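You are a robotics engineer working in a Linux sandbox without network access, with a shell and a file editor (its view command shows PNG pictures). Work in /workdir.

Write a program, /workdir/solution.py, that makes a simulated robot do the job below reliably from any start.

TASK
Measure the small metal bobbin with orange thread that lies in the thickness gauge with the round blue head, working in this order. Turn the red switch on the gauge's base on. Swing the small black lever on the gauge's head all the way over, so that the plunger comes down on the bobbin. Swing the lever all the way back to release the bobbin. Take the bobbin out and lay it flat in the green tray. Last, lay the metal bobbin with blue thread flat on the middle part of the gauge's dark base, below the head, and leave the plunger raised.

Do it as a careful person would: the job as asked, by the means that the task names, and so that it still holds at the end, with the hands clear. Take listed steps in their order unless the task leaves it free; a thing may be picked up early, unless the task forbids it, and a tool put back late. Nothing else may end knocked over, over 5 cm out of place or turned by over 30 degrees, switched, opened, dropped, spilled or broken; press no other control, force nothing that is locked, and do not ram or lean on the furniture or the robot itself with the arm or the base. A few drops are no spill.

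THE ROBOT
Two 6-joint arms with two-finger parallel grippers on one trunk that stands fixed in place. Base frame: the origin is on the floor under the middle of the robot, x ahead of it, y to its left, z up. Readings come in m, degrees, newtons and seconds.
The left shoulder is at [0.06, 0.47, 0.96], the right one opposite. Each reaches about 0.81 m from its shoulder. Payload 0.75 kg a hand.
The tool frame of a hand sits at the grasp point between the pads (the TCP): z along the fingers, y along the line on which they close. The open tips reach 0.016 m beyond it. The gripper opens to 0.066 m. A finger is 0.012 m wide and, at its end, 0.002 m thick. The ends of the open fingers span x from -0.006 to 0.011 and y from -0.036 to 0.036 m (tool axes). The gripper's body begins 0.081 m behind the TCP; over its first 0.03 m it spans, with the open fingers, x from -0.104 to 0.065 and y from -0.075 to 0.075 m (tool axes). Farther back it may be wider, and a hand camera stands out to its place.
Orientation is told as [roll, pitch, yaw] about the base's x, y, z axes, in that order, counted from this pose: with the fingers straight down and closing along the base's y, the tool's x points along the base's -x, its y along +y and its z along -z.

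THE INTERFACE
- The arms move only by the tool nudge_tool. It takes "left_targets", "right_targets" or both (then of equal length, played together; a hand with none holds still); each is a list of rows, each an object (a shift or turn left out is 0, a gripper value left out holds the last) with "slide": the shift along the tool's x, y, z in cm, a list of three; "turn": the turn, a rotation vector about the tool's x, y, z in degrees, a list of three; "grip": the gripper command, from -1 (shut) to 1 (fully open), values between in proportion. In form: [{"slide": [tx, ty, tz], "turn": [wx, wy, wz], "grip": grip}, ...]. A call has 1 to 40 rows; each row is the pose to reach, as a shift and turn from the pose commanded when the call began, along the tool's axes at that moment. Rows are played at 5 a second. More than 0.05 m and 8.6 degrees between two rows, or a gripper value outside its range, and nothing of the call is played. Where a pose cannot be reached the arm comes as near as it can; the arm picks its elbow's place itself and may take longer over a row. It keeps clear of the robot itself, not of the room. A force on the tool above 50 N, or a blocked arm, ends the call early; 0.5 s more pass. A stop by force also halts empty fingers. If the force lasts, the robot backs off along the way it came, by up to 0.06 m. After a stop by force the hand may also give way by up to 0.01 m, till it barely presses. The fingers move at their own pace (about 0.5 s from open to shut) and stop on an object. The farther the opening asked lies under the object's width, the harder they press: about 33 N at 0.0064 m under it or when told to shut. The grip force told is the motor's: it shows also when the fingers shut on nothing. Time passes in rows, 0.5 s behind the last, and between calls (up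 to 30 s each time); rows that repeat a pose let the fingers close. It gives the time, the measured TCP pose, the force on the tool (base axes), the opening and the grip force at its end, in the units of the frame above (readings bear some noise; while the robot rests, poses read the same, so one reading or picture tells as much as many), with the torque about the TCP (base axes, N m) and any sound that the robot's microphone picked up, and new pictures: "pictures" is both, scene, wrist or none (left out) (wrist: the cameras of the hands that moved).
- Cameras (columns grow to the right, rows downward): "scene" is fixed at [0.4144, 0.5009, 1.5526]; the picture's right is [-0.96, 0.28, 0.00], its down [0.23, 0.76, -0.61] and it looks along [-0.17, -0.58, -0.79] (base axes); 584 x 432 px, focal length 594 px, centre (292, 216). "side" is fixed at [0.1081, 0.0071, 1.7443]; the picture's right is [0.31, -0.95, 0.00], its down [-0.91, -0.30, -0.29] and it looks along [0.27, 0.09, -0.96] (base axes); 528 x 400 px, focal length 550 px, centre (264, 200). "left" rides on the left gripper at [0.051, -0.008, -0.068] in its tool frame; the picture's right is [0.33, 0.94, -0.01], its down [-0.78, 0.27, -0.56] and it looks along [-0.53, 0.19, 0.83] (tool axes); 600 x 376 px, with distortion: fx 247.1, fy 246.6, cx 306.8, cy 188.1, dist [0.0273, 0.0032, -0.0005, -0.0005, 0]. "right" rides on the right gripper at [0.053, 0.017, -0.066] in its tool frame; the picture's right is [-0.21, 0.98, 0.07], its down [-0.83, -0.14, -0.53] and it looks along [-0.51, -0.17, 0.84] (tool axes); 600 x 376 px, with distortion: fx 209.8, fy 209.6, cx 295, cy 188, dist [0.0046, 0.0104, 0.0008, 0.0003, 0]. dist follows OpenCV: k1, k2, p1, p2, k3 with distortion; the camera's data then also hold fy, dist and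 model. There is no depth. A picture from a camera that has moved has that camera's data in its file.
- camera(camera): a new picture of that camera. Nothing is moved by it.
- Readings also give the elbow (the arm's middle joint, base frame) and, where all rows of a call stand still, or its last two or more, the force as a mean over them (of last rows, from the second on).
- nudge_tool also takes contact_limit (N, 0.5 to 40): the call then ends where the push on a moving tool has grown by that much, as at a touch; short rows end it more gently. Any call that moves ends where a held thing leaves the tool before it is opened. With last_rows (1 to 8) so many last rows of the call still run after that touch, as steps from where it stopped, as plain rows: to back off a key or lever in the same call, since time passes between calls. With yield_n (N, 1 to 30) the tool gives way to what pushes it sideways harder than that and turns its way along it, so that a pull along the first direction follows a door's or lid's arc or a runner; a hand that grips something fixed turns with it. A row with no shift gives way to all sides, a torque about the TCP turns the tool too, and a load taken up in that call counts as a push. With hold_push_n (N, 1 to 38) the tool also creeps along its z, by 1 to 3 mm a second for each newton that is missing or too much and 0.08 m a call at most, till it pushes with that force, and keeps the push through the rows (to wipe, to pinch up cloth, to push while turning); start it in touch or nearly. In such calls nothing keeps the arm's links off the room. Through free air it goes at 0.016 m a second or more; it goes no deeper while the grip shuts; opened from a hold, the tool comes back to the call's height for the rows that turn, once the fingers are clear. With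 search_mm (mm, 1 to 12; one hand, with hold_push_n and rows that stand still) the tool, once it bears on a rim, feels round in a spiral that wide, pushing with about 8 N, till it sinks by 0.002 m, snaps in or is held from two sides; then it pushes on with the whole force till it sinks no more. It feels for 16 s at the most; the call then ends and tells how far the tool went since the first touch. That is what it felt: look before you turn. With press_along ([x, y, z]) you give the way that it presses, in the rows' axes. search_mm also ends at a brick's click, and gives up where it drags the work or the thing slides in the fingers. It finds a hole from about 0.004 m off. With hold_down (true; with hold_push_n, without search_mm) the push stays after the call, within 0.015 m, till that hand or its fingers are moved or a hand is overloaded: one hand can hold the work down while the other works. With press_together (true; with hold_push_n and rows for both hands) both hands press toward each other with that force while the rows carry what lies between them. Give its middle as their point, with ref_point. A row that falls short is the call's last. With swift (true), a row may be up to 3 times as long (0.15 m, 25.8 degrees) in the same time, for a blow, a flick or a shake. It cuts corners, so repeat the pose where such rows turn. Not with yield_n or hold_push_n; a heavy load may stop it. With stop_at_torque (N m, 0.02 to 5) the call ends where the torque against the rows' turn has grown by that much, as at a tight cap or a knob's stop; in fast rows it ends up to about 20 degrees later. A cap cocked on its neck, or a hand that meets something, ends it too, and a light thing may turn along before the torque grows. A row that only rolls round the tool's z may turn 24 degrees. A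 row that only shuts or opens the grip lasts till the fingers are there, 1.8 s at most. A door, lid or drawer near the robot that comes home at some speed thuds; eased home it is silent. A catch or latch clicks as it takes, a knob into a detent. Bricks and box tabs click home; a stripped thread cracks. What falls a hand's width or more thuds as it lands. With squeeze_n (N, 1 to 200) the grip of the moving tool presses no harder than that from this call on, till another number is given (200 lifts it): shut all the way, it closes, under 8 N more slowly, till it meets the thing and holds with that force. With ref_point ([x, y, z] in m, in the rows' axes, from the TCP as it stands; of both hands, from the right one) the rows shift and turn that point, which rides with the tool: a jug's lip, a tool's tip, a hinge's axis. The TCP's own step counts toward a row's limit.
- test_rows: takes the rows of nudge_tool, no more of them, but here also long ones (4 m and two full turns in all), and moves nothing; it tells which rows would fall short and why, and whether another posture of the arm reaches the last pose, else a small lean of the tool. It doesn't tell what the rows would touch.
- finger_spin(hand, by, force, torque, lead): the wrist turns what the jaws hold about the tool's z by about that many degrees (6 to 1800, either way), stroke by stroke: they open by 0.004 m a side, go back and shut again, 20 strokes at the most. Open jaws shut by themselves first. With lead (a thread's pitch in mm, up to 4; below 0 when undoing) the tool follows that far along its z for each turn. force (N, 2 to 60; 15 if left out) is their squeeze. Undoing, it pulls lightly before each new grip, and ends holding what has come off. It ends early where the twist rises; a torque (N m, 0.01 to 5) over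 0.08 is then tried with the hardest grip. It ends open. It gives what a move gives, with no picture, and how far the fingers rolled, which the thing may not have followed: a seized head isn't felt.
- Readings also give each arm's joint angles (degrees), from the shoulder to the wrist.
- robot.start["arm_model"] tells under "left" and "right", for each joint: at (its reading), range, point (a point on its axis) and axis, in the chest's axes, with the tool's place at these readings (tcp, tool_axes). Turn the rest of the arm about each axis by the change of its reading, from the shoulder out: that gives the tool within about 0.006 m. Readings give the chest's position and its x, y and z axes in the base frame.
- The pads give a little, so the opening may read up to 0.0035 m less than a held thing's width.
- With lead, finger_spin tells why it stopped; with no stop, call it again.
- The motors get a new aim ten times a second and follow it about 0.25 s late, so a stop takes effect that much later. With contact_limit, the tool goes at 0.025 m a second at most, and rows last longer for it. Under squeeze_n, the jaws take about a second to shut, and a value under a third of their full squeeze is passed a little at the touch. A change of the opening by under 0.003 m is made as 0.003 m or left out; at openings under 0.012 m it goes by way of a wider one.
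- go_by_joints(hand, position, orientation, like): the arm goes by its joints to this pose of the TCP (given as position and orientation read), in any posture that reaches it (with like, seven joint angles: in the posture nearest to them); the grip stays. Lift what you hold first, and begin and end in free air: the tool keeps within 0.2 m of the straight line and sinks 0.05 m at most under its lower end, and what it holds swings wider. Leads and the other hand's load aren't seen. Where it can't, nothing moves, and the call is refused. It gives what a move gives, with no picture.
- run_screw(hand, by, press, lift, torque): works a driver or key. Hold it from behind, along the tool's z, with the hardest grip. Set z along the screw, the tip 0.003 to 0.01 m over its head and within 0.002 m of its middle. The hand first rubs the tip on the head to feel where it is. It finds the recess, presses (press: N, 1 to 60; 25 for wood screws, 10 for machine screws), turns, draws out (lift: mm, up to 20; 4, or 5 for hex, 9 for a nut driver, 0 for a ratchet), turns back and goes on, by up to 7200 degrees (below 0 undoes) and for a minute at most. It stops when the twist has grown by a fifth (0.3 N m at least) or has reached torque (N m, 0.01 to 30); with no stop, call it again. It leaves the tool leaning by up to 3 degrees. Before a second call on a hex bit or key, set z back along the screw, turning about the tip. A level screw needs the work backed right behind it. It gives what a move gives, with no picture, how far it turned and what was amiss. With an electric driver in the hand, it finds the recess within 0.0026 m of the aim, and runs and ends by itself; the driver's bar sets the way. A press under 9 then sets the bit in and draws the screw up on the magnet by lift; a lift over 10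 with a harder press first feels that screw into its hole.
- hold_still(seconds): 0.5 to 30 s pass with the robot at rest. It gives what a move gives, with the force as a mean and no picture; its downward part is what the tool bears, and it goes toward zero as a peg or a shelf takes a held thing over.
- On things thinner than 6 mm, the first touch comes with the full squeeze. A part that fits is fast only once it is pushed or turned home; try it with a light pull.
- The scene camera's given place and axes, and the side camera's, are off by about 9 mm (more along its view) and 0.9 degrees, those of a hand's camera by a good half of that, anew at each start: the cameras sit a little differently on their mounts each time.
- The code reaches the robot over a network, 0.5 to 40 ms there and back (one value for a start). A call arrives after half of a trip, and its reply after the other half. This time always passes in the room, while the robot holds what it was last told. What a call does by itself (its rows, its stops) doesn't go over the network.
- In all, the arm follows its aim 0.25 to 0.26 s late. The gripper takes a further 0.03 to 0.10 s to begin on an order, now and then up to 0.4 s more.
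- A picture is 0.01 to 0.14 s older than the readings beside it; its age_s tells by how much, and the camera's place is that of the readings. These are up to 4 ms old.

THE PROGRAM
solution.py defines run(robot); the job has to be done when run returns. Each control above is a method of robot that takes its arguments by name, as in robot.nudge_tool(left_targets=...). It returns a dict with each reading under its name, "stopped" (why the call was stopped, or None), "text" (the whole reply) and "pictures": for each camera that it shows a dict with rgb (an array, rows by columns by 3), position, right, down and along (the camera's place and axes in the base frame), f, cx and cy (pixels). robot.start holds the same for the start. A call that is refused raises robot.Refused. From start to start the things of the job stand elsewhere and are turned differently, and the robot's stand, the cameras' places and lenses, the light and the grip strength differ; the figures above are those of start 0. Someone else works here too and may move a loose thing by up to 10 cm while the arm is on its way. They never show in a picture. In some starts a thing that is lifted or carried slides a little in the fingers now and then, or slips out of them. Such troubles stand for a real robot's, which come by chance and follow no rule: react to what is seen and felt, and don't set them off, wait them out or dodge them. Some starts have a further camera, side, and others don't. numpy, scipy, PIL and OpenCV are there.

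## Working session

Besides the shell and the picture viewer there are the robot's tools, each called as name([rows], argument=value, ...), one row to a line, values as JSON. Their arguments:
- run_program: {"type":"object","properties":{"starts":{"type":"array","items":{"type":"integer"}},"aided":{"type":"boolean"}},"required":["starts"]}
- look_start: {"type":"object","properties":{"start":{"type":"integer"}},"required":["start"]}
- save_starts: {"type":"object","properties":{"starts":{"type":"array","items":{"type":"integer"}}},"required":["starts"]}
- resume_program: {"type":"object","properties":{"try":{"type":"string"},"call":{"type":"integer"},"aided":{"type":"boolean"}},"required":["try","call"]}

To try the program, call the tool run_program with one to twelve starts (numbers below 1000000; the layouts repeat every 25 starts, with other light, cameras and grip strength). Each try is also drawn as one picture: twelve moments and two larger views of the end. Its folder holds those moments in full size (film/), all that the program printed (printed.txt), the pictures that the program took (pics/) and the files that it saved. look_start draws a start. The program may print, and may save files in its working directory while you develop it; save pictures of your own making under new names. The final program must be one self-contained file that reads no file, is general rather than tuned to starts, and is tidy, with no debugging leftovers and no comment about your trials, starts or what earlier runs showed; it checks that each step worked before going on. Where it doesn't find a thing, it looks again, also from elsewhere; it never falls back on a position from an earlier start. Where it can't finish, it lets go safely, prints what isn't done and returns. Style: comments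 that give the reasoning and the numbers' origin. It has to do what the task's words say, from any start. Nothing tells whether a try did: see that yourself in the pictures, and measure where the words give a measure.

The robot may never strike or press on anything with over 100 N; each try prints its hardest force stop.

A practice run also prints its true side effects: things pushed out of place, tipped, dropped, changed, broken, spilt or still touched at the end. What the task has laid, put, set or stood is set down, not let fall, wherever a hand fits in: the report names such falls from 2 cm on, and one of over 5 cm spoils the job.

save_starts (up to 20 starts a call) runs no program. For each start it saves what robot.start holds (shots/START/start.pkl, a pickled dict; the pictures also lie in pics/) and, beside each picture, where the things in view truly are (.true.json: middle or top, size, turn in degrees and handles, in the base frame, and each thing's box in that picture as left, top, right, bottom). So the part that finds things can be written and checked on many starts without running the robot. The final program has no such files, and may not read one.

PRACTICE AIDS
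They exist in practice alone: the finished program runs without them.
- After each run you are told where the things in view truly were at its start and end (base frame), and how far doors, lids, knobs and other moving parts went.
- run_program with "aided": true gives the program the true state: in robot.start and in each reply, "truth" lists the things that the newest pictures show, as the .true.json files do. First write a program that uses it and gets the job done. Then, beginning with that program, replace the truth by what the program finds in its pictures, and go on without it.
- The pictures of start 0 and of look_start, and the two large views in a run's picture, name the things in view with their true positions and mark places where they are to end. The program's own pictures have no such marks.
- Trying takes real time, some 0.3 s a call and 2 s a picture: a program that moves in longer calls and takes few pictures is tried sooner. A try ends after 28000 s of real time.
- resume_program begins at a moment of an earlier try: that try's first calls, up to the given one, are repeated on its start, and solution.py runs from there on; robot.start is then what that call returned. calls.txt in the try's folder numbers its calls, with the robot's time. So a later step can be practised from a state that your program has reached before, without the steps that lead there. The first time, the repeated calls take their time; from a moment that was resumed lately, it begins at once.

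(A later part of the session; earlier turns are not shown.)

```bash
cd /workdir && cat src/a_shapes.py
```

```text
"""Measure a bobbin in the thickness gauge, put it in the tray and load the next one.

The arms lie millimetres and degrees from where they are read, while the parts are only a
centimetre across. So the program keeps one Kalman filter over the places of the things and the
errors of the arms and cameras, and feeds it with the outlines of the things in each picture.
Every step picks the arm and hand attitude with the most room, looks from close by, acts, and
looks again to see that it worked.

Lengths are in metres and angles in radians; shapes are written in millimetres.
"""
import itertools
from collections import namedtuple
from functools import cache, partial

import cv2
import numpy as np
from scipy.spatial import ConvexHull
from scipy.spatial.transform import Rotation

MM = 1e-3
DEG = np.pi / 180
UP = np.array([0.0, 0.0, 1.0])
FINGERS_DOWN = np.diag([-1.0, 1.0, -1.0])  # the tool's axes at roll = pitch = yaw = 0


class Setback(Exception):
    """An attempt did not go as planned; the step may look again and start over."""


# ---------------------------------------------------------------------------------- geometry

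def rot_x(angle):
    c, s = np.cos(angle), np.sin(angle)
    return np.array([[1, 0, 0], [0, c, -s], [0, s, c]])


def rot_y(angle):
    c, s = np.cos(angle), np.sin(angle)
    return np.array([[c, 0, s], [0, 1, 0], [-s, 0, c]])


def rot_z(angle):
    c, s = np.cos(angle), np.sin(angle)
    return np.array([[c, -s, 0], [s, c, 0], [0, 0, 1]])


def rotation(vector):
    return cv2.Rodrigues(np.array(vector, float))[0]


def rotation_vector(matrix):
    return Rotation.from_matrix(matrix).as_rotvec()


def length(vector):
    return float(np.linalg.norm(vector))


def attitude(heading, tilt, roll=np.pi):
    """Tool axes for fingers that lean from straight down by `tilt` and point toward `heading`.

    Rolled by half a turn, the hand has its camera on top, looking down on the work.
    """
    return rot_z(heading) @ rot_y(-tilt) @ FINGERS_DOWN @ rot_z(roll)


def box(low, high, radius=0.0):
    """Corner points of a box, its edges rounded by `radius`."""
    signs = np.array(list(itertools.product((-1, 1), repeat=3)))
    corners = np.where(signs < 0, np.add(low, radius), np.subtract(high, radius))
    if not radius:
        return corners
    fan = np.array(list(itertools.product((0.0, 1.0), repeat=3))[1:])
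    fan /= np.linalg.norm(fan, axis=1, keepdims=True)
    return (corners[:, None] + radius * signs[:, None] * fan).reshape(-1, 3)


def rings(x, y, radius, *heights, sides=24):
    """Level circles round (x, y): one height makes a disc, two make a cylinder."""
    turn = np.linspace(0, 2 * np.pi, sides, endpoint=False)
    circle = np.c_[x + radius * np.cos(turn), y + radius * np.sin(turn)]
    return np.vstack([np.c_[circle, np.full(sides, height)] for height in heights])


def box_skin(low, high, spacing):
    """A grid of points over the faces of a box."""
    ticks = [np.linspace(a, b, int(np.ceil((b - a) / spacing)) + 1) for a, b in zip(low, high)]
    grid = np.array(list(itertools.product(*ticks)))
    return grid[np.any((grid == low) | (grid == high), axis=1)]


# ------------------------------------------------------------------------------------ shapes

class Part:
    """A convex piece of a thing.

    cue: weights on log(red, green, blue) whose sum is higher inside its outline than outside;
         ratios of colours hold up under any brightness. A part with no cue is not looked for.
    painted_on: for a flat mark, the name of the part that carries it.
    true_above: the outline is the real one only above this z (mm).
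    """

    def __init__(self, name, points, cue=None, painted_on=None, true_above=-np.inf):
        self.name = name
        self.points = np.asarray(points, float) * MM
        self.cue = cue
        self.painted_on = painted_on
        self.true_above = true_above * MM
        self.planes = None
        if painted_on is None:
            self.planes = np.unique(ConvexHull(self.points).equations.round(6), axis=0)


GREY, BLUE, RED, GREEN = (-1.8, 0, 1.3), (-1, 0, 1), (1, -1, 0), (-1, 1.2, -0.2)
LIGHT, DARK, ANY_CHANGE = (0.3, 0.4, 0.2), (-0.4, -0.4, -0.2), (0, 0, 0)

# The shapes were measured by fitting outlines to hand-camera pictures. All things scale with the
# workplace, by a size factor near 1 that the filter estimates. The gauge's frame has its origin
# on top of the base under the plunger, x toward the column, y toward the lever and z up.
BENCH_LEVEL = -30 * MM
HEAD_CENTRE = np.array([0, 0, 145.3]) * MM
BASE_CENTRE, BASE_HALF = np.array([25, 0, 0]) * MM, np.array([75, 60]) * MM
GAUGE = [
    Part("base", box((-50, -60, -30), (100, 60, 0), 3.5), GREY),
    Part("head", rings(0, 145.3, 35.9, -11.7, 11.6, sides=40)[:, [2, 0, 1]], BLUE),
    Part("bezel", box((-15, -23, 146), (-11, 23, 168.5))),
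    Part("display", box((-15, -20.2, 149.1), (-15, 20.2, 165.4)), LIGHT, painted_on="bezel"),
    Part("column", rings(75.3, 0, 8.9, 0, 200, sides=16)),
    Part("bracket", box((8, -11, 94), (90, 11, 122))),
    Part("stem", rings(0, 0, 4.5, 70, 112, sides=8)),
    Part("plunger", rings(0, 0, 2.7, 20, 70, sides=8)),
    Part("shoe", rings(0, 0, 5.5, 19.8, 23, sides=12)),
    Part("collar", rings(-25, -40, 7.7, 0, 7.8, sides=16), RED),
]

# The job's things stand on the strip of bench between its front edge and the gauge's back.
# Behind that, other people's tools stand ever higher, and the hands keep out.
STRIP_FRONT, STRIP_BACK = -200 * MM, 160 * MM
BENCH = [Part("bench", box((-200, -1500, -100), (900, 1500, -30))),
         Part("low tools", box((150, -1500, -30), (900, 1500, 50))),
         Part("high tools", box((240, -1500, -30), (900, 1500, 450)))]

# The switch is a blade on the collar; its white mark points at OFF or, a quarter turn clockwise,
# at ON. Angles count from the gauge's x.
SWITCH_PIVOT = np.array([-25, -40, 0]) * MM
SWITCH_OFF, SWITCH_ON = 45 * DEG, -45 * DEG
SWITCH = [Part("blade", box((-8, -5, 3), (8, 5, 23.5), 2.5), RED, true_above=11)]
SWITCH_MARK = np.array([(radius, 0, 24.2) for radius in (3, 4, 5, 6, 7)]) * MM

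# The lever turns about the gauge's y: level and pointing to the front it lets the plunger down.
LEVER_PIVOT = np.array([0, 46.2, 145]) * MM
LEVER_LENGTH = 49.5 * MM
LEVER_OVER, LEVER_BACK = 0.0, 70 * DEG
LEVER = [Part("lever", box((-49.5, -3.6, -3.2), (0, 3.6, 3.2), 1.5), DARK)]

# The tray's frame is on the bench under its middle. Its outline is that of a solid block, but a
# hand or a line of sight meets only its walls and floor.
TRAY_FLOOR, TRAY_HEIGHT = 4 * MM, 40 * MM
TRAY_INSIDE = np.array([64.5, 94.5]) * MM
TRAY_GRID = np.array(list(itertools.product(range(-60, 61, 24), range(-90, 91, 30), (2, 40)))) * MM
TRAY = [
    Part("wall", np.vstack([rings(x, y, radius, height, sides=16)
                            for x in np.linspace(-61, 61, 4) for y in np.linspace(-91, 91, 5)
                            for radius, height in ((5.2, 1.5), (8.1, 39.6))]),
         GREEN, painted_on="floor"),
    Part("floor", box((-66, -96, 0), (66, 96, 4))),
] + [Part("wall", box(low, high)) for low, high in [
    ((-70, -100, 0), (-64, 100, 40)), ((64, -100, 0), (70, 100, 40)),
    ((-70, -100, 0), (70, -94, 40)), ((-70, 94, 0), (70, 100, 40))]]

# A bobbin's frame is at its middle, z along its bore. The flange mirrors the lamps and may look
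# anything from white to dark grey; the bore is always darker.
BOBBIN_RADIUS, BOBBIN_HEIGHT = 10.3 * MM, 9.2 * MM


def bobbin_parts(name):
    return [Part(name, rings(0, 0, 10.3, -4.6, 4.6, sides=16)),
            Part("flange", rings(0, 0, 10.3, 4.6), ANY_CHANGE, painted_on=name),
            Part("bore", rings(0, 0, 2.9, 4.6), DARK, painted_on=name)]


# All hand poses in this program are those of the middle between the fingers' ends, which lies
# here in the tool's frame. A finger's end is an edge 10 mm long.
TIP = np.array([3, 0, 15]) * MM
TIP_HALF_WIDTH = 5 * MM


def finger_section(opening, side, back):
    """Corners (mm from the tip) of a finger's cross-section `back` mm behind its end.

    The fingers are wedges up to 62 mm from the end, and toe in, so that they pinch with the ends.
    """
    taper = min(back, 62)
    return np.array([[x, side * (opening / MM / 2 + y), -back]
                     for x in (4.9 + 0.207 * taper, -4.9 - 0.356 * taper)
                     for y in (-0.08 + 0.098 * taper, 1.98 + 0.428 * taper)])


def finger_parts(opening):
    """The fingers as their own camera sees them: wedges, and a bulge from 36 mm back."""
    parts = []
    for side in (1, -1):
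        end, neck, root = (finger_section(opening, side, back) for back in (0, 36, 62))
        parts.append(Part(f"finger {side}", np.vstack([end, root]), DARK, true_above=-33))
        parts.append(Part("bulge", np.vstack([neck + (2, 0, 0), root + (12, 0, 0)])))
    return parts


@cache
def finger_skin(opening):
    """Points on both fingers, densest near the ends, where they pass the plunger."""
    points = []
    for side in (1, -1):
        for back in (0, 3, 6, 9, 12, 15, 19, 23, 28, 34, 41, 50, 62, 78):
            a, b, c, d = finger_section(opening, side, back)
            points += [a, b, c, d, (a + b) / 2, (c + d) / 2, (a + c) / 2, (b + d) / 2]
    return np.array(points) * MM


# The rest of the hand, after the data sheet and pictures: finger rail, wrist, and the housing
# that stands out on the side away from the hand camera.
HAND_SKIN = np.vstack([
    box_skin((-28, -75, -105), (32, 75, -81), 14),
    box_skin((-32, -32, -220), (45, 32, -105), 24),
    box_skin((-60, -12, -140), (-32, 12, -112), 15),
    box_skin((-21, -21, -20), (21, 21, 12), 14) @ rot_y(25 * DEG).T + (-80, 0, -103),
]) * MM - TIP
CAMERA_SKIN = box_skin((-11, -11, -24), (11, 11, 0), 8) * MM  # in the camera's axes

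# The robot's own deck, the shoulder mounts on it and the parked right arm, with 10 mm to spare.
ROBOT = [Part("deck", box((-300, -610, 780), (180, 610, 843))),
         Part("parked arm", box((-150, -560, 1080), (330, -380, 1420))),
         Part("mount", rings(60, -470, 85, 833, 990, sides=8)),
         Part("mount", rings(60, 470, 85, 833, 990, sides=8))]
```

```bash
cd /workdir && cat src/c_arm.py
```

```text
# ------------------------------------------------------------------------------------ the arms

TOOL_ON_WRIST = np.array([[0.0, 0, 1], [0, 1, 0], [-1, 0, 0]])  # fingers along the forearm
FULL_OPENING = 0.066
PARKED = np.array([0, -40, 105, 0, 110, 0]) * DEG  # folded up over the robot's own deck
STRAIGHT_WRIST = 9 * DEG  # within this the two roll joints line up and a pose does not fix them
REACH = np.array([0.6, 0.6, 0.5, 0.2, 0.22, 0.1])  # about how far each joint swings the hand (m)
# What the model of an arm's errors leaves over; it changes gradually with the posture.
WOBBLE = np.array([0.6 * MM] * 3 + [0.15 * DEG] * 3)


class Arm:
    """One arm: its kinematics, the errors of its readings, and moves that allow for friction.

    Joints: waist, shoulder, elbow, forearm roll, wrist pitch, wrist roll, as the motors read them.
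    """

    def __init__(self, robot, name, belief):
        self.robot, self.name, self.belief = robot, name, belief
        start = robot.start
        model = start["arm_model"][name]
        points = np.array(model["point"])
        self.sense = np.sign(model["axis"][0][2])  # the left arm's waist and rolls are mirrored
        self.shoulder = points[1] + start["chest position"]
        self.upper, self.fore = length(points[3] - points[1]), length(points[5] - points[3])
        self.hand = length(model["tcp"] - points[5])
        elbow = rot_z(-self.sense * model["at"][0] * DEG) @ (points[3] - points[1])
        self.crook = np.arctan2(elbow[0], elbow[2]) - model["at"][1] * DEG
        self.limits = np.delete(model["range"], 2, axis=0).T * DEG  # the third entry is no joint

        # Spreads as found by comparing read poses with poses seen against the gauge.
        spreads = {"camera": [4 * MM] * 3 + [0.35 * DEG] * 3,
                   "zeros": np.array([0.6, 0.5, 0.6, 2, 2, 2.5]) * DEG,
                   "flex": [0.5 * DEG] * 2,
                   "shift": [5 * MM] * 3,
                   "tip": [0.8 * MM] * 3,
                   "wobble": WOBBLE}
        self.unknowns = [f"{name} {kind}" for kind in spreads]
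        for unknown, spread in zip(self.unknowns, spreads.values()):
            belief.reset(unknown, 0, spread)

        self.joints = self.opening = None
        self.note(start)
        place, axes = self.read_pose(self.joints)
        eye, eye_axes = camera_pose(start["pictures"][name])
        self.given_mount = axes.T @ (eye - place), axes.T @ eye_axes
        self.last_look = self.joints
        self.command = None  # the joints last asked for; None while that is not known
        self.clicked = False

    # Kinematics

    def read_pose(self, joints):
        """The TCP's pose as the robot would read it at these joints."""
        waist = rot_z(self.sense * joints[0])
        forearm = waist @ rot_y(joints[1] + joints[2] - np.pi / 2)
        axes = (forearm @ rot_x(self.sense * joints[3]) @ rot_y(joints[4])
                @ rot_x(self.sense * joints[5]) @ TOOL_ON_WRIST)
        return self.elbow(joints) + self.fore * forearm[:, 0] + self.hand * axes[:, 2], axes

    def elbow(self, joints):
        upper_arm = rot_z(self.sense * joints[0]) @ rot_y(joints[1] + self.crook)
        return self.shoulder + self.upper * upper_arm[:, 2]

    def read_joints(self, pose, near, wrist_side=None):
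        """Joints that read as this TCP pose, elbow up; out of reach, the arm is stretched."""
        place, axes = pose
        wrist = place - self.hand * axes[:, 2] - self.shoulder
        bearing, out, span = np.arctan2(wrist[1], wrist[0]), length(wrist[:2]), length(wrist)
        cosine = (self.upper ** 2 + span ** 2 - self.fore ** 2) / (2 * self.upper * span)
        lean = np.arctan2(out, wrist[2]) - np.arccos(min(cosine, 1))
        dip = np.arctan2(self.upper * np.cos(lean) - wrist[2], out - self.upper * np.sin(lean))
        rest = (rot_z(bearing) @ rot_y(dip)).T @ axes @ TOOL_ON_WRIST.T
        choices = [np.array([self.sense * bearing, lean - self.crook,
                             dip - lean + self.crook + np.pi / 2,
                             self.sense * np.arctan2(side * rest[1, 0], -side * rest[2, 0]),
                             side * np.arccos(np.clip(rest[0, 0], -1, 1)),
                             self.sense * np.arctan2(side * rest[0, 1], side * rest[0, 2])])
                   for side in ([wrist_side] if wrist_side else [1, -1])]
        return min(choices, key=lambda joints: np.abs(joints - near).sum())

    def joint_errors(self, joints):
        """True less read joint angles: wrong zeros, and the wrist bending under the hand."""
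        dip = joints[1] + joints[2] - np.pi / 2
        roll, pitch = joints[3], joints[4]
        loads = (np.cos(dip) * np.sin(roll) * np.sin(pitch),
                 np.cos(dip) * np.cos(roll) * np.cos(pitch) - np.sin(dip) * np.sin(pitch))
        errors = self.belief[f"{self.name} zeros"]
        errors[3:5] += self.belief[f"{self.name} flex"] * loads
        return errors

    def true_pose(self, joints):
        """Where the fingertips really are when the motors read these joints."""
        place, axes = self.read_pose(joints + self.joint_errors(joints))
        wobble = self.belief[f"{self.name} wobble"]
        place = place + axes @ (TIP + self.belief[f"{self.name} tip"])
        return place + self.belief[f"{self.name} shift"] + wobble[:3], rotation(wobble[3:]) @ axes

    def joints_for(self, pose, near, wrist_side=None):
        """The inverse of true_pose."""
        wobble = self.belief[f"{self.name} wobble"]
        axes = rotation(-wobble[3:]) @ pose[1]
        place = pose[0] - self.belief[f"{self.name} shift"] - wobble[:3]
        place = place - axes @ (TIP + self.belief[f"{self.name} tip"])
        joints = self.read_joints((place, axes), near, wrist_side)
        return joints - self.joint_errors(joints - self.joint_errors(joints))

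    def leeway(self, joints):
        """The least angle left to a joint's end or to a nearly straight elbow."""
        return min((joints - self.limits[0]).min(), (self.limits[1] - joints).min(),
                   joints[2] - self.crook - 12 * DEG)

    def joints_along(self, poses, wrist_side):
        """Joints for each pose; None unless the arm can pass smoothly through them all."""
        path = []
        for pose in poses:
            joints = self.joints_for(pose, self.joints, wrist_side)
            if (self.leeway(joints) < 3 * DEG or abs(joints[4]) < 1.5 * STRAIGHT_WRIST
                    or (path and np.abs(joints - path[-1]).max() > 50 * DEG)):
                return None
            path.append(joints)

    def pose(self):
        return self.true_pose(self.joints)

    def camera_mount(self):
        """The hand camera's place (from the fingertips) and axes, in the tool's axes."""
        error = self.belief[f"{self.name} camera"]
        return self.given_mount[0] + error[:3] - TIP, self.given_mount[1] @ rotation(error[3:])

    def joints_of_camera(self, pose):
        """Joints from a picture's camera data, which carry more digits than the readings."""
        axes = pose[1] @ self.given_mount[1].T
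        return self.near_told((pose[0] - axes @ self.given_mount[0], axes), self.joints)

    def near_told(self, pose, told):
        """Joints for a read pose; at a straight wrist or elbow the told ones are the better."""
        joints = self.read_joints(pose, told)
        return joints if np.abs(joints - told).max() < 2 * DEG else told

    # Readings

    def note(self, reply):
        turn = Rotation.from_euler("xyz", reply[f"{self.name}_orientation"], degrees=True)
        pose = np.array(reply[f"{self.name}_position"]), turn.as_matrix() @ FINGERS_DOWN
        self.joints = self.near_told(pose, np.delete(reply[f"{self.name}_joint angles"], 2) * DEG)
        self.opening = reply[f"{self.name}_grip_width"]

    def picture(self):
        keep = np.exp(-length(self.joints - self.last_look) - 0.03)
        self.belief.loosen(f"{self.name} wobble", WOBBLE * np.sqrt(1 - keep ** 2), keep)
        self.last_look = self.joints
        return HandView(self, self.robot.camera(camera=self.name)["pictures"][self.name])

    # Moves

    def lags(self, joints):
        """Reading less command of each joint at rest, after rising (row 0) or falling (row 1).

        Weight and friction both grow with the level reach of upper arm, forearm and hand; the
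        factors (degrees, and degrees per metre) are a least-squares fit to moves in free air.
        """
        outward = rot_z(self.sense * joints[0])[:, 0]
        upper = self.upper * np.sin(joints[1] + self.crook)
        fore = self.fore * np.sin(joints[1] + joints[2])
        hand = outward @ self.read_pose(joints)[1] @ (-0.02, 0, 0.1)
        rising = [-0.15, 0.04 + 1.9 * upper - 0.7 * fore + 1.3 * hand,
                  -0.36 + 1.1 * fore + 0.4 * hand, -0.15, -0.24, -0.2]
        falling = [0.15, 0.21 + 5.1 * upper + 4.5 * fore + 3.7 * hand,
                   0.39 + 1.3 * fore + 3.1 * hand, 0.15, 0.24, 0.2]
        return np.array([rising, falling]) * DEG

    def command_joints(self, command):
        """Give a command outright; rows only tell changes from the last one."""
        place, axes = self.read_pose(command)
        angles = Rotation.from_matrix(axes @ FINGERS_DOWN).as_euler("xyz", degrees=True)
        reply = self.robot.go_by_joints(hand=self.name, position=place.tolist(),
                                        orientation=angles.tolist(),
                                        like=np.insert(command / DEG, 2, 0).tolist())
        self.finish(reply, command)

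    def ensure_command(self):
        """At the start and after a stop the commanded pose is not known: hold the present one."""
        if self.command is None:
            self.command_joints(self.joints - self.lags(self.joints).mean(axis=0))

    def finish(self, reply, command):
        self.note(reply)
        self.command = command
        self.clicked |= "click" in reply["text"]
        # No sag or friction leaves the tool 5 cm from its command.
        astray = length(self.read_pose(self.joints)[0] - self.read_pose(command)[0]) > 0.05
        if reply["stopped"] or astray or "short" in reply["text"]:
            self.command = None
            raise Setback(f"the {self.name} arm was held up ({reply['stopped'] or 'fell short'})")

    def send(self, commands, opening=None, **options):
        """Play joint commands as rows; `opening` is one width or one for each row."""
        widths = None if opening is None else np.broadcast_to(opening, len(commands))
        for first in range(0, len(commands), 40):
            batch = commands[first:first + 40]
            origin, frame = self.read_pose(self.command)
            rows = [{"slide": (100 * frame.T @ (place - origin)).tolist(),
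                     "turn": (rotation_vector(frame.T @ axes) / DEG).tolist()}
                    for place, axes in map(self.read_pose, batch)]
            if widths is not None:
                for row, width in zip(rows, widths[first:]):
                    row["grip"] = float(np.clip(2 * width / FULL_OPENING - 1, -1, 1))
            reply = self.robot.nudge_tool(**{f"{self.name}_targets": rows}, **options)
            self.finish(reply, batch[-1])

    def play(self, path, opening=None):
        """Make the readings follow a path of joints, one a row, by leading each with its lag.

        If an opening is given, the fingers go to it evenly along the way.
        """
        self.ensure_command()
        previous, lag = self.joints, self.joints - self.command
        senses, commands = np.zeros(6), []
        for joints in path:
            step = joints - previous
            before, senses = senses, np.where(np.abs(step) > 0.02 * DEG, np.sign(step), senses)
            lag = np.select([senses > 0, senses < 0], self.lags(joints), lag)
            if (senses != before)[1:3].any():
                # Shoulder and elbow stick over 1 to 2 degrees: take that up before going on.
                commands.append(previous - lag)
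            commands.append(joints - lag)
            previous = joints
        if opening is not None:
            opening = np.append(np.linspace(self.opening, opening, len(commands) + 1)[1:], opening)
        self.send(commands + commands[-1:], opening)

    def line(self, poses, step):
        """Joints along straight lines of the fingertips through the poses."""
        path, joints, (place, axes) = [], self.joints, self.pose()
        for goal, goal_axes, _ in poses:
            twist = rotation_vector(goal_axes @ axes.T)
            count = int(max(length(goal - place) / step, length(twist) / (2 * DEG))) + 1
            for share in np.arange(1, count + 1) / count:
                pose = place + share * (goal - place), rotation(share * twist) @ axes
                before, joints = joints, self.joints_for(pose, joints)
                if self.leeway(joints) < 0 or np.abs(joints - before).max() > 40 * DEG:
                    raise Setback(f"the {self.name} arm cannot follow the line")
                path.append(joints)
            place, axes = goal, goal_axes
        return path

    def follow(self, *poses, step=6 * MM, opening=None):
        """Go slowly through the poses: at 3 cm/s the joints' unequal delays cost under 2 mm."""
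        self.play(self.line(poses, step), opening)

    def creep(self, *poses, opening=None):
        self.follow(*poses, step=3 * MM, opening=opening)

    def turn_to_click(self, poses, force):
        """Pinch a control and follow the poses, 4 degrees at a time, to one step past its click."""
        self.clicked = False
        self.grip(0, force)
        path = self.line(poses, 3 * MM)
        for first in range(0, len(path), 2):
            last_step = self.clicked
            self.play(path[first:first + 2])
            if last_step:
                break
        return self.clicked

    def settle(self, pose, tolerance=0.9 * MM):
        """Correct the fingertips' place a few times; each move scatters by about a millimetre."""
        for _ in range(5):
            if length(self.pose()[0] - pose[0]) < tolerance:
                break
            self.follow(pose)

    def approach(self, pose):
        """Come in along the fingers; a halt 12 mm short shows the lags for the last stretch."""
        self.follow(pose._replace(place=pose.place - 12 * MM * pose.axes[:, 2]))
        self.creep(pose)
        self.settle(pose)

    def fold_up(self):
        """Park with nothing known of the room: leaning the shoulder back only lifts the hand."""
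        raised = self.joints.copy()
        raised[1] = min(raised[1], PARKED[1])
        self.swing([raised, PARKED])

    def swing(self, corners):
        """Go through free air along straight lines in joint space, easing in at the end."""
        path, joints = [], self.joints
        for corner in corners:
            change = np.abs(corner - joints)
            # Bounds on the tool's turn and shift that keep a row within 8.6 degrees and 5 cm.
            count = int(max(change.sum() / (6 * DEG), change[:3].sum() / (2.5 * DEG))) + 1
            path += list(np.linspace(joints, corner, count + 1)[1:])
            joints = corner
        last_but_one = path[-2] if len(path) > 1 else self.joints
        path[-1:] = [last_but_one + share * (joints - last_but_one) for share in (0.6, 0.9, 1)]
        runs = [list(run) for straight, run in
                itertools.groupby(path, lambda joints: abs(joints[4]) < STRAIGHT_WRIST)
                if not straight]
        for run in runs:
            if run[0] is not path[0] or abs(self.joints[4]) < STRAIGHT_WRIST:
                self.command_joints(run[0] - self.lags(run[0]).mean(axis=0))
            self.play(run)

    def grip(self, opening, force=200):
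        """Move the fingers alone and wait for them; they press with `force` (N) at most."""
        self.ensure_command()
        self.send([self.command] * (3 if force == 200 else 6), opening, squeeze_n=force)
```

```bash
cd /workdir && cat src/d_plan.py
```

```text
# ------------------------------------------------------------------------ ways to do the steps

Pose = namedtuple("Pose", "place axes opening")

# One way for a hand to do a step. poses() works out its poses from the belief as it then is,
# touches names the parts that the fingers may touch, and drawback is how much less it is liked.
Way = namedtuple("Way", "poses touches drawback")

# A held bobbin: its name, its middle from the fingertips in the tool's axes, and how the hand
# was tilted and rolled when the bobbin lay flat.
Hold = namedtuple("Hold", "name offset tilt roll")

# A way chosen for an arm, with the joints at its first pose.
Plan = namedtuple("Plan", "merit arm way joints")

CAMERA_UP, CAMERA_DOWN = np.pi, 0.0
MOST_TIPPED = 33 * DEG  # half the slant from which a bobbin would fall on its rim, not flat


def degrees(first, last, step):
    return np.arange(first, last + 1, step) * DEG


def ahead(axes):
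    """The level direction in which a hand with level jaws points."""
    return axes[:, 2] * (1, 1, 0) / length(axes[:2, 2])


def tilt_and_roll(axes):
    return np.arccos(-axes[2, 2]), CAMERA_UP if axes[2, 0] > 0 else CAMERA_DOWN


def lead_in(pose, scale=1.0):
    """Two stops on the way to a pose, to look from; wide open fingers hide less."""
    stops = (80 * MM * scale, FULL_OPENING), ((12 + 20 * scale) * MM, 52 * MM)
    return [Pose(pose.place - back * pose.axes[:, 2], pose.axes, max(opening * scale, pose.opening))
            for back, opening in stops] + [pose]


def viewing_ways(scene, target, distance, liked_tilt, liked_heading=0.0):
    """The target shows in the clear half of the hand camera's picture, beyond the fingertips."""
    def poses(heading, tilt):
        axes = attitude(scene.heading + heading, tilt)
        return [Pose(target - distance * (axes[:, 2] - 0.35 * axes[:, 0]), axes, FULL_OPENING)]

    return [Way(partial(poses, heading, tilt), (),
                0.6 * (abs(heading) - liked_heading) ** 2 + 5 * (tilt - liked_tilt) ** 2)
            for heading in degrees(-105, 105, 15) for tilt in degrees(35, 85, 10)]


def stroke(pose_at, first, sweep):
    """In to a control, along its arc, and out again."""
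    count = int(abs(sweep) / (12 * DEG)) + 2
    arc = [pose_at(angle) for angle in np.linspace(first, first + sweep, count)]
    return lead_in(arc[0]) + arc[1:] + lead_in(arc[-1])[1:2]


def sweeps(needed, slack):
    """(sweep, drawback) of a stroke: all that is needed and the grip's slack, or else a part."""
    whole = abs(needed) + slack
    return [(np.copysign(sweep, needed), 1.5 * (whole - sweep) + 0.6 * (sweep < abs(needed)))
            for sweep in np.arange(whole, min(16 * DEG, abs(needed) + DEG), -8 * DEG)]


def switch_ways(scene, goal):
    """Pinch the blade and swing the hand round the switch's axis.

    The gauge's head leaves no room straight above, hence the tilt, and so the arm may need
    several strokes. The blade is stubby: pinched askew it still follows the fingers, unless they
    are turned just short of square to it, where the squeeze would turn it back.
    """
    def poses(first, sweep, tilt, roll):
        def pose_at(angle):
            place = scene.from_gauge(SWITCH_PIVOT + rot_z(angle) @ (4.5 * MM, 0, 15 * MM))
            return Pose(place, attitude(scene.heading + angle, tilt, roll), 28 * MM)

        return stroke(pose_at, first, sweep)

    now = max(scene.belief["switch"][0], goal + DEG)
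    # The pads give, so that the blade may trail the fingers by some 15 degrees.
    return [Way(partial(poses, now - skew + about, sweep, tilt, roll), ("blade", "collar"),
                drawback + 0.2 * skew + (tilt - 45 * DEG) ** 2 + 0.4 * (roll == CAMERA_DOWN))
            for skew in degrees(0, 120, 15) for about in (0, np.pi)
            for sweep, drawback in sweeps(goal - now, 20 * DEG)
            for tilt in degrees(36, 60, 8) for roll in (CAMERA_UP, CAMERA_DOWN)]


def lever_ways(scene, goal):
    """Clamp the lever's outer 20 mm and turn the hand with it.

    The gauge stands loose, and a mere push on the lever slides it over the bench; clamped, the
    lever is turned by a pure torque. With one finger above it and one below, the hand may point
    `aside` from the lever's own direction. With the fingers on its flanks, which holds less well,
    the hand may `slant` against it, and so reach a gauge that stands far off.
    """
    def poses(sweep, aside, slant, roll):
        def pose_at(angle):
            lever = rot_z(scene.heading) @ rot_y(angle)
            axes = lever @ attitude(aside, np.pi / 2 + slant, roll)
            end = scene.from_gauge(LEVER_PIVOT) - scene.size * LEVER_LENGTH * lever[:, 0]
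            return Pose(end + 11 * MM * lever[:, 0] + 9 * MM * axes[:, 2], axes, 26 * MM)

        return stroke(pose_at, scene.belief["lever"][0], sweep)

    # Best is a hand turned so that its camera sees the lever from the side, not end on.
    holds = [((aside, 0, roll), 0.6 * (aside + np.sign(roll) * 20 * DEG) ** 2 + 0.2 * (roll < 0))
             for aside in degrees(-90, 60, 10) for roll in (-np.pi / 2, np.pi / 2)]
    holds += [((0, slant, roll), 2 + slant)
              for slant in degrees(10, 45, 5) for roll in (CAMERA_UP, CAMERA_DOWN)]
    return [Way(partial(poses, sweep, *hold), ("lever",), drawback + awkwardness)
            for sweep, drawback in sweeps(goal - scene.belief["lever"][0], 10 * DEG)
            for hold, awkwardness in holds]


def lane(scene, pose, scale):
    """From a pose with the bobbin resting, out to a height that just clears the tray's rim.

    On the gauge it first has to come out level from under the plunger.
    """
    stops = (0, 0), (0, 4), (3, 25), (8, 56)
    if scene.support(pose.place)[0] == "base":
        stops = (0, 0), (0, 4), (18 + 10 * scale, 6), (65 * scale, 28 * scale)
    return [pose._replace(place=pose.place + (up * UP - back * ahead(pose.axes)) * MM)
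            for back, up in stops]


def stances(scene, place):
    """(heading, tilt, scale of the way in, drawback) of a hand at a bobbin in this place.

    Under the gauge's head the hand must lie low enough for its camera, yet keep off the bench.
    A short way in serves where the gauge stands close to the robot's deck.
    """
    under_head = length((place - scene.frame("gauge")[0])[:2]) < 30 * MM
    return [(heading, tilt, scale, 0.15 * heading ** 2 + 1.2 * (1 - scale))
            for heading in degrees(-120, 120, 10 if under_head else 15)
            for tilt in (degrees(46, 60, 2) if under_head else degrees(20, 60, 4))
            for scale in ((1.0,) if scene.support(place)[0] == "floor" else (1.0, 0.45))]


def picking_ways(scene, name, liked_tilt, roll):
    """Take the bobbin by its rims, with the fingers' lowest corner just off what it lies on."""
    def poses(heading, tilt, scale):
        axes = attitude(scene.heading + heading, tilt, roll)
        radius, middle = scene.size * BOBBIN_RADIUS, scene.frame(name)[0]
        place = middle + 6 * MM * np.sin(tilt) * ahead(axes)
        place[2] = scene.height(scene.rests_at[name]) + TIP_HALF_WIDTH * np.sin(tilt) + 1.5 * MM
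        # Near the plunger its shoe must stay between the fingers, so they close toward it.
        to_plunger = scene.frame("gauge")[0] - middle
        shift, spare = 0.0, 9 * MM
        if length(to_plunger) < 20 * MM:
            shift = to_plunger @ axes[:, 1]
            shift, spare = shift - np.clip(shift, -2 * MM, 2 * MM), 4.5 * MM
        low, high = min(-spare, shift - 2 * MM), max(spare, shift + 2 * MM)
        parted = Pose(place + (low + high) / 2 * axes[:, 1], axes, 2 * radius + high - low)
        closed = Pose(place + shift * axes[:, 1], axes, 2 * radius)
        return lead_in(parted, scale) + lane(scene, closed, scale)

    lies_at = scene.frame(name)[0]
    return [Way(partial(poses, heading, tilt, scale), (name, scene.support(lies_at)[0]),
                drawback + 1.5 * abs(tilt - liked_tilt) + 0.8 * (roll == CAMERA_DOWN))
            for heading, tilt, scale, drawback in stances(scene, lies_at)
            if abs(tilt - liked_tilt) < MOST_TIPPED - 3 * DEG]


def laying_ways(scene, hold, thing, spots):
    """Set the held bobbin down at one of the spots: (x, y, drawback) in a thing's frame."""
    def spot(x, y):
        origin, axes, size = scene.frame(thing)
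        return origin + size * axes @ (x, y, 0)

    def poses(x, y, heading, tilt, scale):
        middle = spot(x, y)
        floor = scene.height(scene.support(middle)[1])
        # Held at another tilt than it was taken with, it lands on one rim and then tips flat.
        raised = BOBBIN_HEIGHT / 2 + 0.8 * BOBBIN_RADIUS * abs(tilt - hold.tilt)
        middle[2] = floor + scene.size * raised
        axes = attitude(scene.heading + heading, tilt, hold.roll)
        place = middle - axes @ hold.offset
        place[2] = max(place[2], floor + TIP_HALF_WIDTH * np.sin(tilt) + MM)
        down = Pose(place, axes, 2 * scene.size * BOBBIN_RADIUS)
        parted = down._replace(opening=down.opening + 9 * MM)
        return (lead_in(parted, scale) + lane(scene, down, scale))[::-1]

    ways = []
    for x, y, off_centre in spots:
        touches = hold.name, scene.support(spot(x, y))[0]
        ways += [Way(partial(poses, x, y, heading, tilt, scale), touches,
                     off_centre + drawback + 4 * (tilt - hold.tilt) ** 2)
                 for heading, tilt, scale, drawback in stances(scene, spot(x, y))
                 if abs(tilt - hold.tilt) < MOST_TIPPED]
    return ways


# ------------------------------------------------------------------------------------ planning

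class Planner:
    """Room to move for one arm, among the things as they are believed to stand just now."""

    def __init__(self, scene, arm, hold=None):
        self.scene, self.arm, self.hold = scene, arm, hold
        standing = scene.located - ({hold.name} if hold else set())
        own_side = np.zeros(3), np.diag([1, np.sign(arm.shoulder[1]), 1]), 1.0
        self.solids = Solids(scene.placed_parts(standing) + [(part, own_side) for part in ROBOT]
                             + [(part, scene.frame("bench")) for part in BENCH])
        offset, turn = arm.camera_mount()
        self.body = np.vstack([HAND_SKIN, offset + CAMERA_SKIN @ turn.T])
        self.load = np.zeros((0, 3))
        if hold:
            flat = attitude(0, hold.tilt, hold.roll)
            self.load = hold.offset + scene.size * scene.parts[hold.name][0].points @ flat

    def room(self, joints, opening, touches=()):
        """The least distance to anything: from the fingers, and from the rest of the arm."""
        place, axes = self.arm.true_pose(joints)
        fingers = np.vstack([finger_skin(round(opening, 3)), self.load])
        wrist = place - (self.arm.hand + TIP[2]) * axes[:, 2]
        forearm = np.linspace(wrist, self.arm.elbow(joints), 8)
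        distances = self.solids.distances(
            np.vstack([place + np.vstack([fingers, self.body]) @ axes.T, forearm]))
        distances[:, -len(forearm):] -= 45 * MM  # half the forearm's thickness
        watched = ~np.isin(self.solids.names, touches)
        return distances[watched, :len(fingers)].min(), distances[:, len(fingers):].min()

    def best(self, ways, least=5 * MM, jitter=0.0):
        """The plan with the most room and leeway, or None.

        `least` is the room that the hand's body must have; `jitter` varies the choice.
        """
        best = None
        drawbacks = [way.drawback for way in ways] + jitter * self.scene.random.normal(size=len(ways))
        for i in np.argsort(drawbacks):
            if best and best.merit > 3.7 - drawbacks[i]:  # the rest cannot be much better
                break
            poses = ways[i].poses()
            for wrist_side in (1, -1):
                path = self.arm.joints_along(poses, wrist_side)
                if path is not None:
                    to_beat = best.merit + drawbacks[i] if best else -np.inf
                    merit = self.merit(poses, path, ways[i].touches, least, to_beat)
                    if merit > to_beat:
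                        best = Plan(merit - drawbacks[i], self.arm, ways[i], path[0])
        return best

    def merit(self, poses, path, touches, least, to_beat):
        """Up to a point each for leeway, a bent wrist, room for the fingers and room for the body."""
        ease = (min(min(map(self.arm.leeway, path)) / (12 * DEG), 1)
                + min(np.abs(path[:, 4]).min() / (30 * DEG), 1)
                - np.abs(path[0] - self.arm.joints).sum() * (0.16 if self.hold else 0.04))
        fingers, body = 5 * MM, least + 12 * MM
        for i in np.argsort([pose.place[2] for pose in poses]):
            room = self.room(path[i], poses[i].opening, touches)
            fingers, body = np.minimum((fingers, body), room)
            merit = ease + fingers / (5 * MM) + (body - least) / (12 * MM)
            if fingers < least / 5 or body < least or merit < to_beat:
                return -np.inf
        return merit

    def free_between(self, first, last, margin, ends):
        """Whether a straight line in joint space keeps the margin.

        The route's `ends` (joints, room) may have less, but the room must grow away from them.
        """
        count = int(length((last - first) * REACH) / (margin / 2)) + 2
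        for joints in self.scene.random.permutation(np.linspace(first, last, count)[1:]):
            if self.hold:  # a bobbin is carried low and over the bench, in case it slips
                x, _, z = self.scene.within("bench", self.arm.true_pose(joints)[0])
                if z > 60 * MM or x < STRIP_FRONT + 50 * MM:
                    return False
            needed = [room - 3 * MM + margin * length((joints - end) * REACH) / 0.1
                      for end, room in ends]
            if min(self.room(joints, self.arm.opening)) < min(margin, *needed):
                return False
        return True

    def route(self, goal, margin):
        """Corners of a free path to these joints, or None.

        Unless the straight line is free, random paths are grown from both ends until two meet.
        """
        arm, random = self.arm, self.scene.random
        ends = [(end, min(self.room(end, arm.opening))) for end in (arm.joints, goal)]
        if self.free_between(arm.joints, goal, margin, ends):
            return [goal]
        trees = [[arm.joints]], [[goal]]
        for trial, extent in enumerate(np.geomspace(0.01, 0.2, 3000)):
            free = partial(self.free_between, margin=margin * (1 - trial / 6000), ends=ends)
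            tree, other = trees[trial % 2], trees[1 - trial % 2]
            path = tree[int(len(tree) * random.uniform() ** 2)]
            aside = extent * random.normal(size=6) / REACH * (1, 1, 1, 0.7, 0.7, 0.3)
            corner = path[-1] + random.uniform() * aside + random.uniform() ** 3 * (other[0][0] - path[-1])
            if arm.leeway(corner) < 2 * DEG or not free(path[-1], corner):
                continue
            tree.append(path + [corner])
            nearest = min(other, key=lambda path: length((path[-1] - corner) * REACH))
            if free(corner, nearest[-1]):
                whole = (tree[-1] + nearest[::-1])[::-1 if trial % 2 else 1]
                corners = whole[:1]
                for corner, following in zip(whole[1:], whole[2:]):
                    if not free(corners[-1], following):
                        corners.append(corner)
                return corners[1:] + [goal]
        return None
```

```bash
cd /workdir && cat src/e_job.py
```

```text
# ------------------------------------------------------------------------------------- the job

# Places to lay a bobbin: x, y in the thing's frame, and how much less the place is liked.
TRAY_SPOTS = [(x * MM, y * MM, (x / 70) ** 2 + (y / 100) ** 2)
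              for x in (-36, 0, 36) for y in (-66, -33, 0, 33, 66)]
ANVIL_SPOTS = [(-2 * MM, 1 * MM, 0.0), (-10 * MM, 2 * MM, 0.8), (-17 * MM, 4 * MM, 1.8)]

CONTROLS = {"switch": (switch_ways, 30), "lever": (lever_ways, 35)}  # with the squeeze in N
BOBBIN_SQUEEZE = 15
ATTEMPTS = 6


class Job:
    def __init__(self, robot):
        self.robot = robot
        self.scene = Scene()
        self.arms = [Arm(robot, name, self.scene.belief) for name in ("left", "right")]
        self.fixed_cameras = [name for name in ("scene", "side") if name in robot.start["pictures"]]
        for name in self.fixed_cameras:  # 9 mm and 0.9 degrees off, says the data sheet
            self.scene.belief.reset(f"{name} camera", 0, [6 * MM, 6 * MM, 10 * MM] + [0.6 * DEG] * 3)
        self.gauge_lost = True
        self.aligned = set()  # the arms whose cameras have seen the gauge
        self.arm = None  # the arm at work; the other one is parked
        self.hold = None
        self.way_out = []  # poses that take the hand back into free air
        self.setbacks = 0

    # Looking

    def fixed_views(self):
        return [View(self.scene.belief, name, self.robot.camera(camera=name)["pictures"][name])
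                for name in self.fixed_cameras]

    def outlooks(self):
        """Views of the whole bench: as it is, with the arms out of the way, then from the hands."""
        yield self.fixed_views()
        for arm in self.arms:
            self.park(arm)
        yield self.fixed_views()
        for arm in self.arms:
            for waist in (0, 35, 70):
                arm.swing([PARKED + (waist * DEG, 0, 0, 0, -25 * DEG, 0)])
                yield [arm.picture()] + self.fixed_views()
            arm.swing([PARKED])

    def survey(self):
        """Find the gauge and the tray where they are not known, or no longer as believed."""
        scene, outlooks = self.scene, self.outlooks()
        while self.gauge_lost or "tray" not in scene.located:
            views = next(outlooks, None)
            if views is None:
                raise Setback(f"the {'gauge' if self.gauge_lost else 'tray'} is not in sight")
            if self.gauge_lost and scene.find_gauge(views):
                self.gauge_lost = False
                self.aligned.clear()
            if not self.gauge_lost:
                scene.find_tray(views)

    def look(self, at_gauge=False):
        """A hand-camera picture, used to place hand, gauge and tray against one another."""
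        scene, view = self.scene, self.arm.picture()
        if self.arm.opening > 45 * MM:
            scene.fit(view, "fingers")
        if not scene.track_gauge(view) and at_gauge:
            self.gauge_lost = True
            raise Setback("the hand camera does not find the gauge")
        scene.track_tray(view)
        return view

    def look_over(self, arm, target, *how):
        """Bring a hand's camera to a distance from a place, with ample room round the hand."""
        ways = viewing_ways(self.scene, target, *how)
        self.travel(self.choose(ways, [arm], least=self.margin(arm)))

    def align(self, arm):
        """Two looks at the gauge from different distances tell its size and the arm's errors."""
        for distance in (0.2, 0.13):
            self.look_over(arm, self.scene.from_gauge((0, 0, 75 * MM)), distance, 70 * DEG)
            self.look(at_gauge=True)
            self.aligned.add(arm)

    def likely_places(self, name):
        """Where a bobbin was last, where the fixed cameras see one, and then all along the bench."""
        scene = self.scene
        if name in scene.rests_at:
            yield scene.frame(name)[0]
        elif name == "orange":
            yield scene.frame("gauge")[0]
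        for arm in self.arms:
            self.park(arm)
        yield from scene.bobbin_spots(name, self.fixed_views(), scene.frame("gauge")[0], 0.45)[:3]
        for y in (0, 0.15, -0.15, 0.3, -0.3):
            yield scene.from_gauge((-0.04, y, BENCH_LEVEL))

    def spot_bobbin(self, name):
        """Find a bobbin with a hand's camera, looking aslant so that its thread shows."""
        for place in self.likely_places(name):
            ways = viewing_ways(self.scene, place, 0.11, 75 * DEG)
            if self.plan(ways, self.arms, least=15 * MM):
                self.begin(lambda: self.choose(ways, self.arms, least=15 * MM))
                if self.scene.find_bobbin(name, self.look(), place, 0.2):
                    return
        raise Setback(f"the {name} bobbin is not to be seen lying flat")

    # Choosing and travelling

    def margin(self, arm):
        """Room to keep in free moves: until it has seen the gauge, a hand may be 3 cm off."""
        return 20 * MM if arm in self.aligned else 45 * MM

    def plan(self, ways, arms, hold=None, least=5 * MM):
        """The best plan, or None. Changing arms takes time; after a setback, try other ways."""
        plans = [Planner(self.scene, arm, hold).best(ways, least, 0.1 * self.setbacks)
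                 for arm in arms]
        plans = [plan._replace(merit=plan.merit + 0.4 * (plan.arm is self.arm))
                 for plan in plans if plan]
        return max(plans, key=lambda plan: plan.merit, default=None)

    def choose(self, ways, arms, least=5 * MM):
        plan = self.plan(ways, arms, self.hold, least)
        if plan is None:
            raise Setback("no arm has reach and room for it")
        return plan

    def go(self, arm, goal, margin):
        corners = Planner(self.scene, arm).route(goal, margin)
        if corners is None:
            raise Setback(f"the {arm.name} arm finds no free path")
        arm.swing(corners)

    def park(self, arm):
        if np.abs(arm.joints - PARKED)[:3].max() < 8 * DEG:
            return
        if "gauge" in self.scene.located:
            self.go(arm, PARKED, self.margin(arm))
        else:
            arm.fold_up()

    def travel(self, plan):
        """Take an empty hand to a plan's first pose, and the other arm out of its way."""
        for arm in self.arms:
            if arm is not plan.arm:
                self.park(arm)
        self.arm, opening = plan.arm, plan.way.poses()[0].opening
        if abs(self.arm.opening - opening) > 3 * MM:
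            self.arm.grip(opening)
        self.go(self.arm, plan.joints, self.margin(self.arm))

    def begin(self, choose):
        """Go to the first pose of the chosen plan. A new arm is aligned first; then choose anew."""
        plan = choose()
        while plan.arm not in self.aligned:
            self.align(plan.arm)
            plan = choose()
        self.travel(plan)
        return plan.way

    def recheck(self, way, planned):
        """The way's poses after a look, if they are still about the planned ones and free."""
        poses = way.poses()
        if (length(poses[0].place - planned[0].place) > 25 * MM
                or not Planner(self.scene, self.arm, self.hold).best([way], least=2 * MM)):
            raise Setback("things do not stand where the move was planned for")
        return poses

    def close_in(self, way, look):
        """From the far stop to the working pose, correcting by a look from each stop."""
        planned = way.poses()
        look()
        poses = self.recheck(way, planned)
        self.way_out = poses[:1]
        self.arm.follow(poses[1], opening=poses[1].opening)
        look()
        poses = self.recheck(way, poses)
        self.arm.follow(poses[1], opening=poses[2].opening)
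        self.way_out = poses[1::-1]
        self.arm.approach(poses[2])
        return poses

    def back_out(self):
        poses, self.way_out = self.way_out, []
        if poses:
            self.arm.follow(*poses)

    # The steps

    def read_control(self, name):
        read = self.scene.read_switch if name == "switch" else self.scene.read_lever
        return read(self.look(at_gauge=True))

    def work_control(self, name, goal):
        """Bring the switch or the lever to the end of its travel, in as many strokes as needed."""
        scene = self.scene
        ways, squeeze = CONTROLS[name]
        for _ in range(5):
            way = self.begin(lambda: self.choose(ways(scene, goal), self.arms))
            poses = self.close_in(way, partial(self.read_control, name))
            try:
                clicked = self.arm.turn_to_click(poses[3:-1], squeeze)
            finally:
                self.arm.grip(poses[2].opening)
                self.way_out = lead_in(Pose(*self.arm.pose(), self.arm.opening))[1::-1]
                scene.doubt_gauge()
            self.back_out()
            self.arm.grip(FULL_OPENING)
            angle = self.read_control(name)
            if angle is None:
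                self.look_over(self.arm, scene.frame(name)[0], 0.09, 55 * DEG, 60 * DEG)
                angle = self.read_control(name)
            if clicked and (angle is None or abs(angle - goal) < 12 * DEG):
                scene.belief.reset(name, goal, [2 * DEG])
                return
            if angle is not None and abs(angle - goal) < 3 * DEG:
                return
        raise Setback(f"the {name} does not come to its end")

    def pick_plan(self, name, thing, spots):
        """The best way to take a bobbin so that the same hand can lay it on one of the spots."""
        plans = []
        for arm, roll in itertools.product(self.arms, (CAMERA_UP, CAMERA_DOWN)):
            tilt = 48 * DEG
            hold = Hold(name, attitude(0, tilt, roll).T @ (-4.5 * MM, 0, 0), tilt, roll)
            laying = self.plan(laying_ways(self.scene, hold, thing, spots), [arm], hold, 7 * MM)
            if laying:
                tilt, _ = tilt_and_roll(laying.way.poses()[0].axes)
                picking = self.plan(picking_ways(self.scene, name, tilt, roll), [arm])
                if picking:
                    plans.append(picking._replace(merit=picking.merit + laying.merit / 2))
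        return max(plans, key=lambda plan: plan.merit, default=None)

    def pick_up(self, name, thing, spots):
        scene = self.scene

        def choose():
            any_way = [way for roll in (CAMERA_UP, CAMERA_DOWN)
                       for way in picking_ways(scene, name, 40 * DEG, roll)]
            return self.pick_plan(name, thing, spots) or self.choose(any_way, self.arms)

        def look():
            if not scene.find_bobbin(name, self.look(), scene.frame(name)[0], 25 * MM):
                raise Setback(f"the {name} bobbin is gone from its place")

        poses = self.close_in(self.begin(choose), look)
        arm, width = self.arm, poses[3].opening
        arm.creep(poses[3], opening=width + 2 * MM)
        arm.grip(0, BOBBIN_SQUEEZE)
        if not width - 5 * MM < arm.opening < width + 3 * MM:  # the pads give by up to 3.5 mm
            arm.grip(width + 9 * MM)
            raise Setback(f"the fingers missed the {name} bobbin")
        place, axes = arm.pose()
        offset = axes.T @ (scene.frame(name)[0] - place) * (1, 0, 1)  # the jaws centre it
        self.hold = Hold(name, offset, *tilt_and_roll(axes))
        scene.located.discard(name)
        self.way_out = poses[4:]
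        self.back_out()

    def carrying(self, thing, spots, least=5 * MM):
        """A plan to lay the held bobbin on one of the spots, and the route there; or None."""
        ways = laying_ways(self.scene, self.hold, thing, spots)
        plan = self.plan(ways, [self.arm], self.hold, least)
        corners = plan and Planner(self.scene, self.arm, self.hold).route(plan.joints, 12 * MM)
        return corners and (plan, corners)

    def bench_places(self, near):
        """Free places on the bench round the gauge, the nearest to a point first."""
        scene = self.scene
        things = Solids(scene.placed_parts(scene.located))
        grid = np.array([scene.from_gauge((x, y, BENCH_LEVEL + 2 * MM))
                         for x in (-0.1, -0.05, 0.0, 0.05) for y in np.arange(-0.3, 0.31, 0.05)])
        free = grid[things.distances(grid).min(axis=0) > 38 * MM]
        return sorted(free, key=lambda place: length(place - near))

    def relaying(self, thing, spots):
        """Where the hand cannot reach the spots: to a place on the bench from which a hand can."""
        scene, name = self.scene, self.hold.name
        for place in self.bench_places((self.arm.pose()[0] + scene.frame(thing)[0]) / 2):
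            carrying = self.carrying("gauge", [(*scene.within("gauge", place)[:2], 0)], 10 * MM)
            scene.expect_bobbin(name, place)
            onward = carrying and self.pick_plan(name, thing, spots)
            scene.located.remove(name)
            if onward:
                return carrying
        raise Setback(f"no hand can bring the {name} bobbin to the {thing}")

    def lay_down(self, plan, corners):
        scene, arm, name = self.scene, self.arm, self.hold.name
        arm.swing(corners)
        poses = plan.way.poses()
        for stop in (0, 1):
            self.look()
            poses = self.recheck(plan.way, poses)
            self.way_out = poses[stop::-1]
            arm.follow(*poses[stop:stop + 2])
        self.check_hold()
        arm.settle(poses[2], 1.5 * MM)
        arm.creep(poses[3])
        self.hold = None
        scene.expect_bobbin(name, poses[3].place)
        arm.grip(poses[4].opening)
        self.way_out = poses[5:]
        self.back_out()
        arm.grip(poses[6].opening)
        if not scene.find_bobbin(name, self.look(), poses[3].place, 25 * MM):
            raise Setback(f"the {name} bobbin does not lie flat where it was laid")

    def check_hold(self):
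        """Notice a bobbin that has left the fingers; the search for it begins under the hand."""
        if self.hold and self.arm.opening < 1.3 * self.scene.size * BOBBIN_RADIUS:
            name, self.hold = self.hold.name, None
            self.scene.expect_bobbin(name, self.arm.pose()[0])
            self.scene.located.discard(name)
            raise Setback(f"the {name} bobbin slipped out of the fingers")

    def move_bobbin(self, name, thing, spots):
        scene = self.scene
        for _ in range(3):
            if not self.hold:
                if name not in scene.located:
                    self.spot_bobbin(name)
                self.pick_up(name, thing, spots)
            self.lay_down(*(self.carrying(thing, spots) or self.relaying(thing, spots)))
            place = scene.frame(name)[0]
            if (scene.support(place)[0] == "floor" if thing == "tray"
                    else length(scene.within("gauge", place)[:2]) < 25 * MM):
                return
        raise Setback(f"the {name} bobbin does not come to lie in its place")

    def attempt(self, step):
        """Do a step, starting it over from free air after each setback."""
        for self.setbacks in range(ATTEMPTS):
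            try:
                self.back_out()
                self.check_hold()
                self.survey()
                step()
                return True
            except (Setback, self.robot.Refused) as setback:
                print(f"Starting the step over: {setback}.")
        return False

    def run(self):
        steps = [
            ("turn the switch on", partial(self.work_control, "switch", SWITCH_ON)),
            ("swing the lever over", partial(self.work_control, "lever", LEVER_OVER)),
            ("swing the lever back", partial(self.work_control, "lever", LEVER_BACK)),
            ("lay the orange bobbin in the tray", partial(self.move_bobbin, "orange", "tray", TRAY_SPOTS)),
            ("lay the blue bobbin on the gauge", partial(self.move_bobbin, "blue", "gauge", ANVIL_SPOTS)),
        ]
        while steps and self.attempt(steps[0][1]):
            del steps[0]
        if self.arm:
            self.attempt(lambda: self.park(self.arm))
        print("Not done: " + "; ".join(label for label, _ in steps) if steps else "Done.")


def run(robot):
    Job(robot).run()
```

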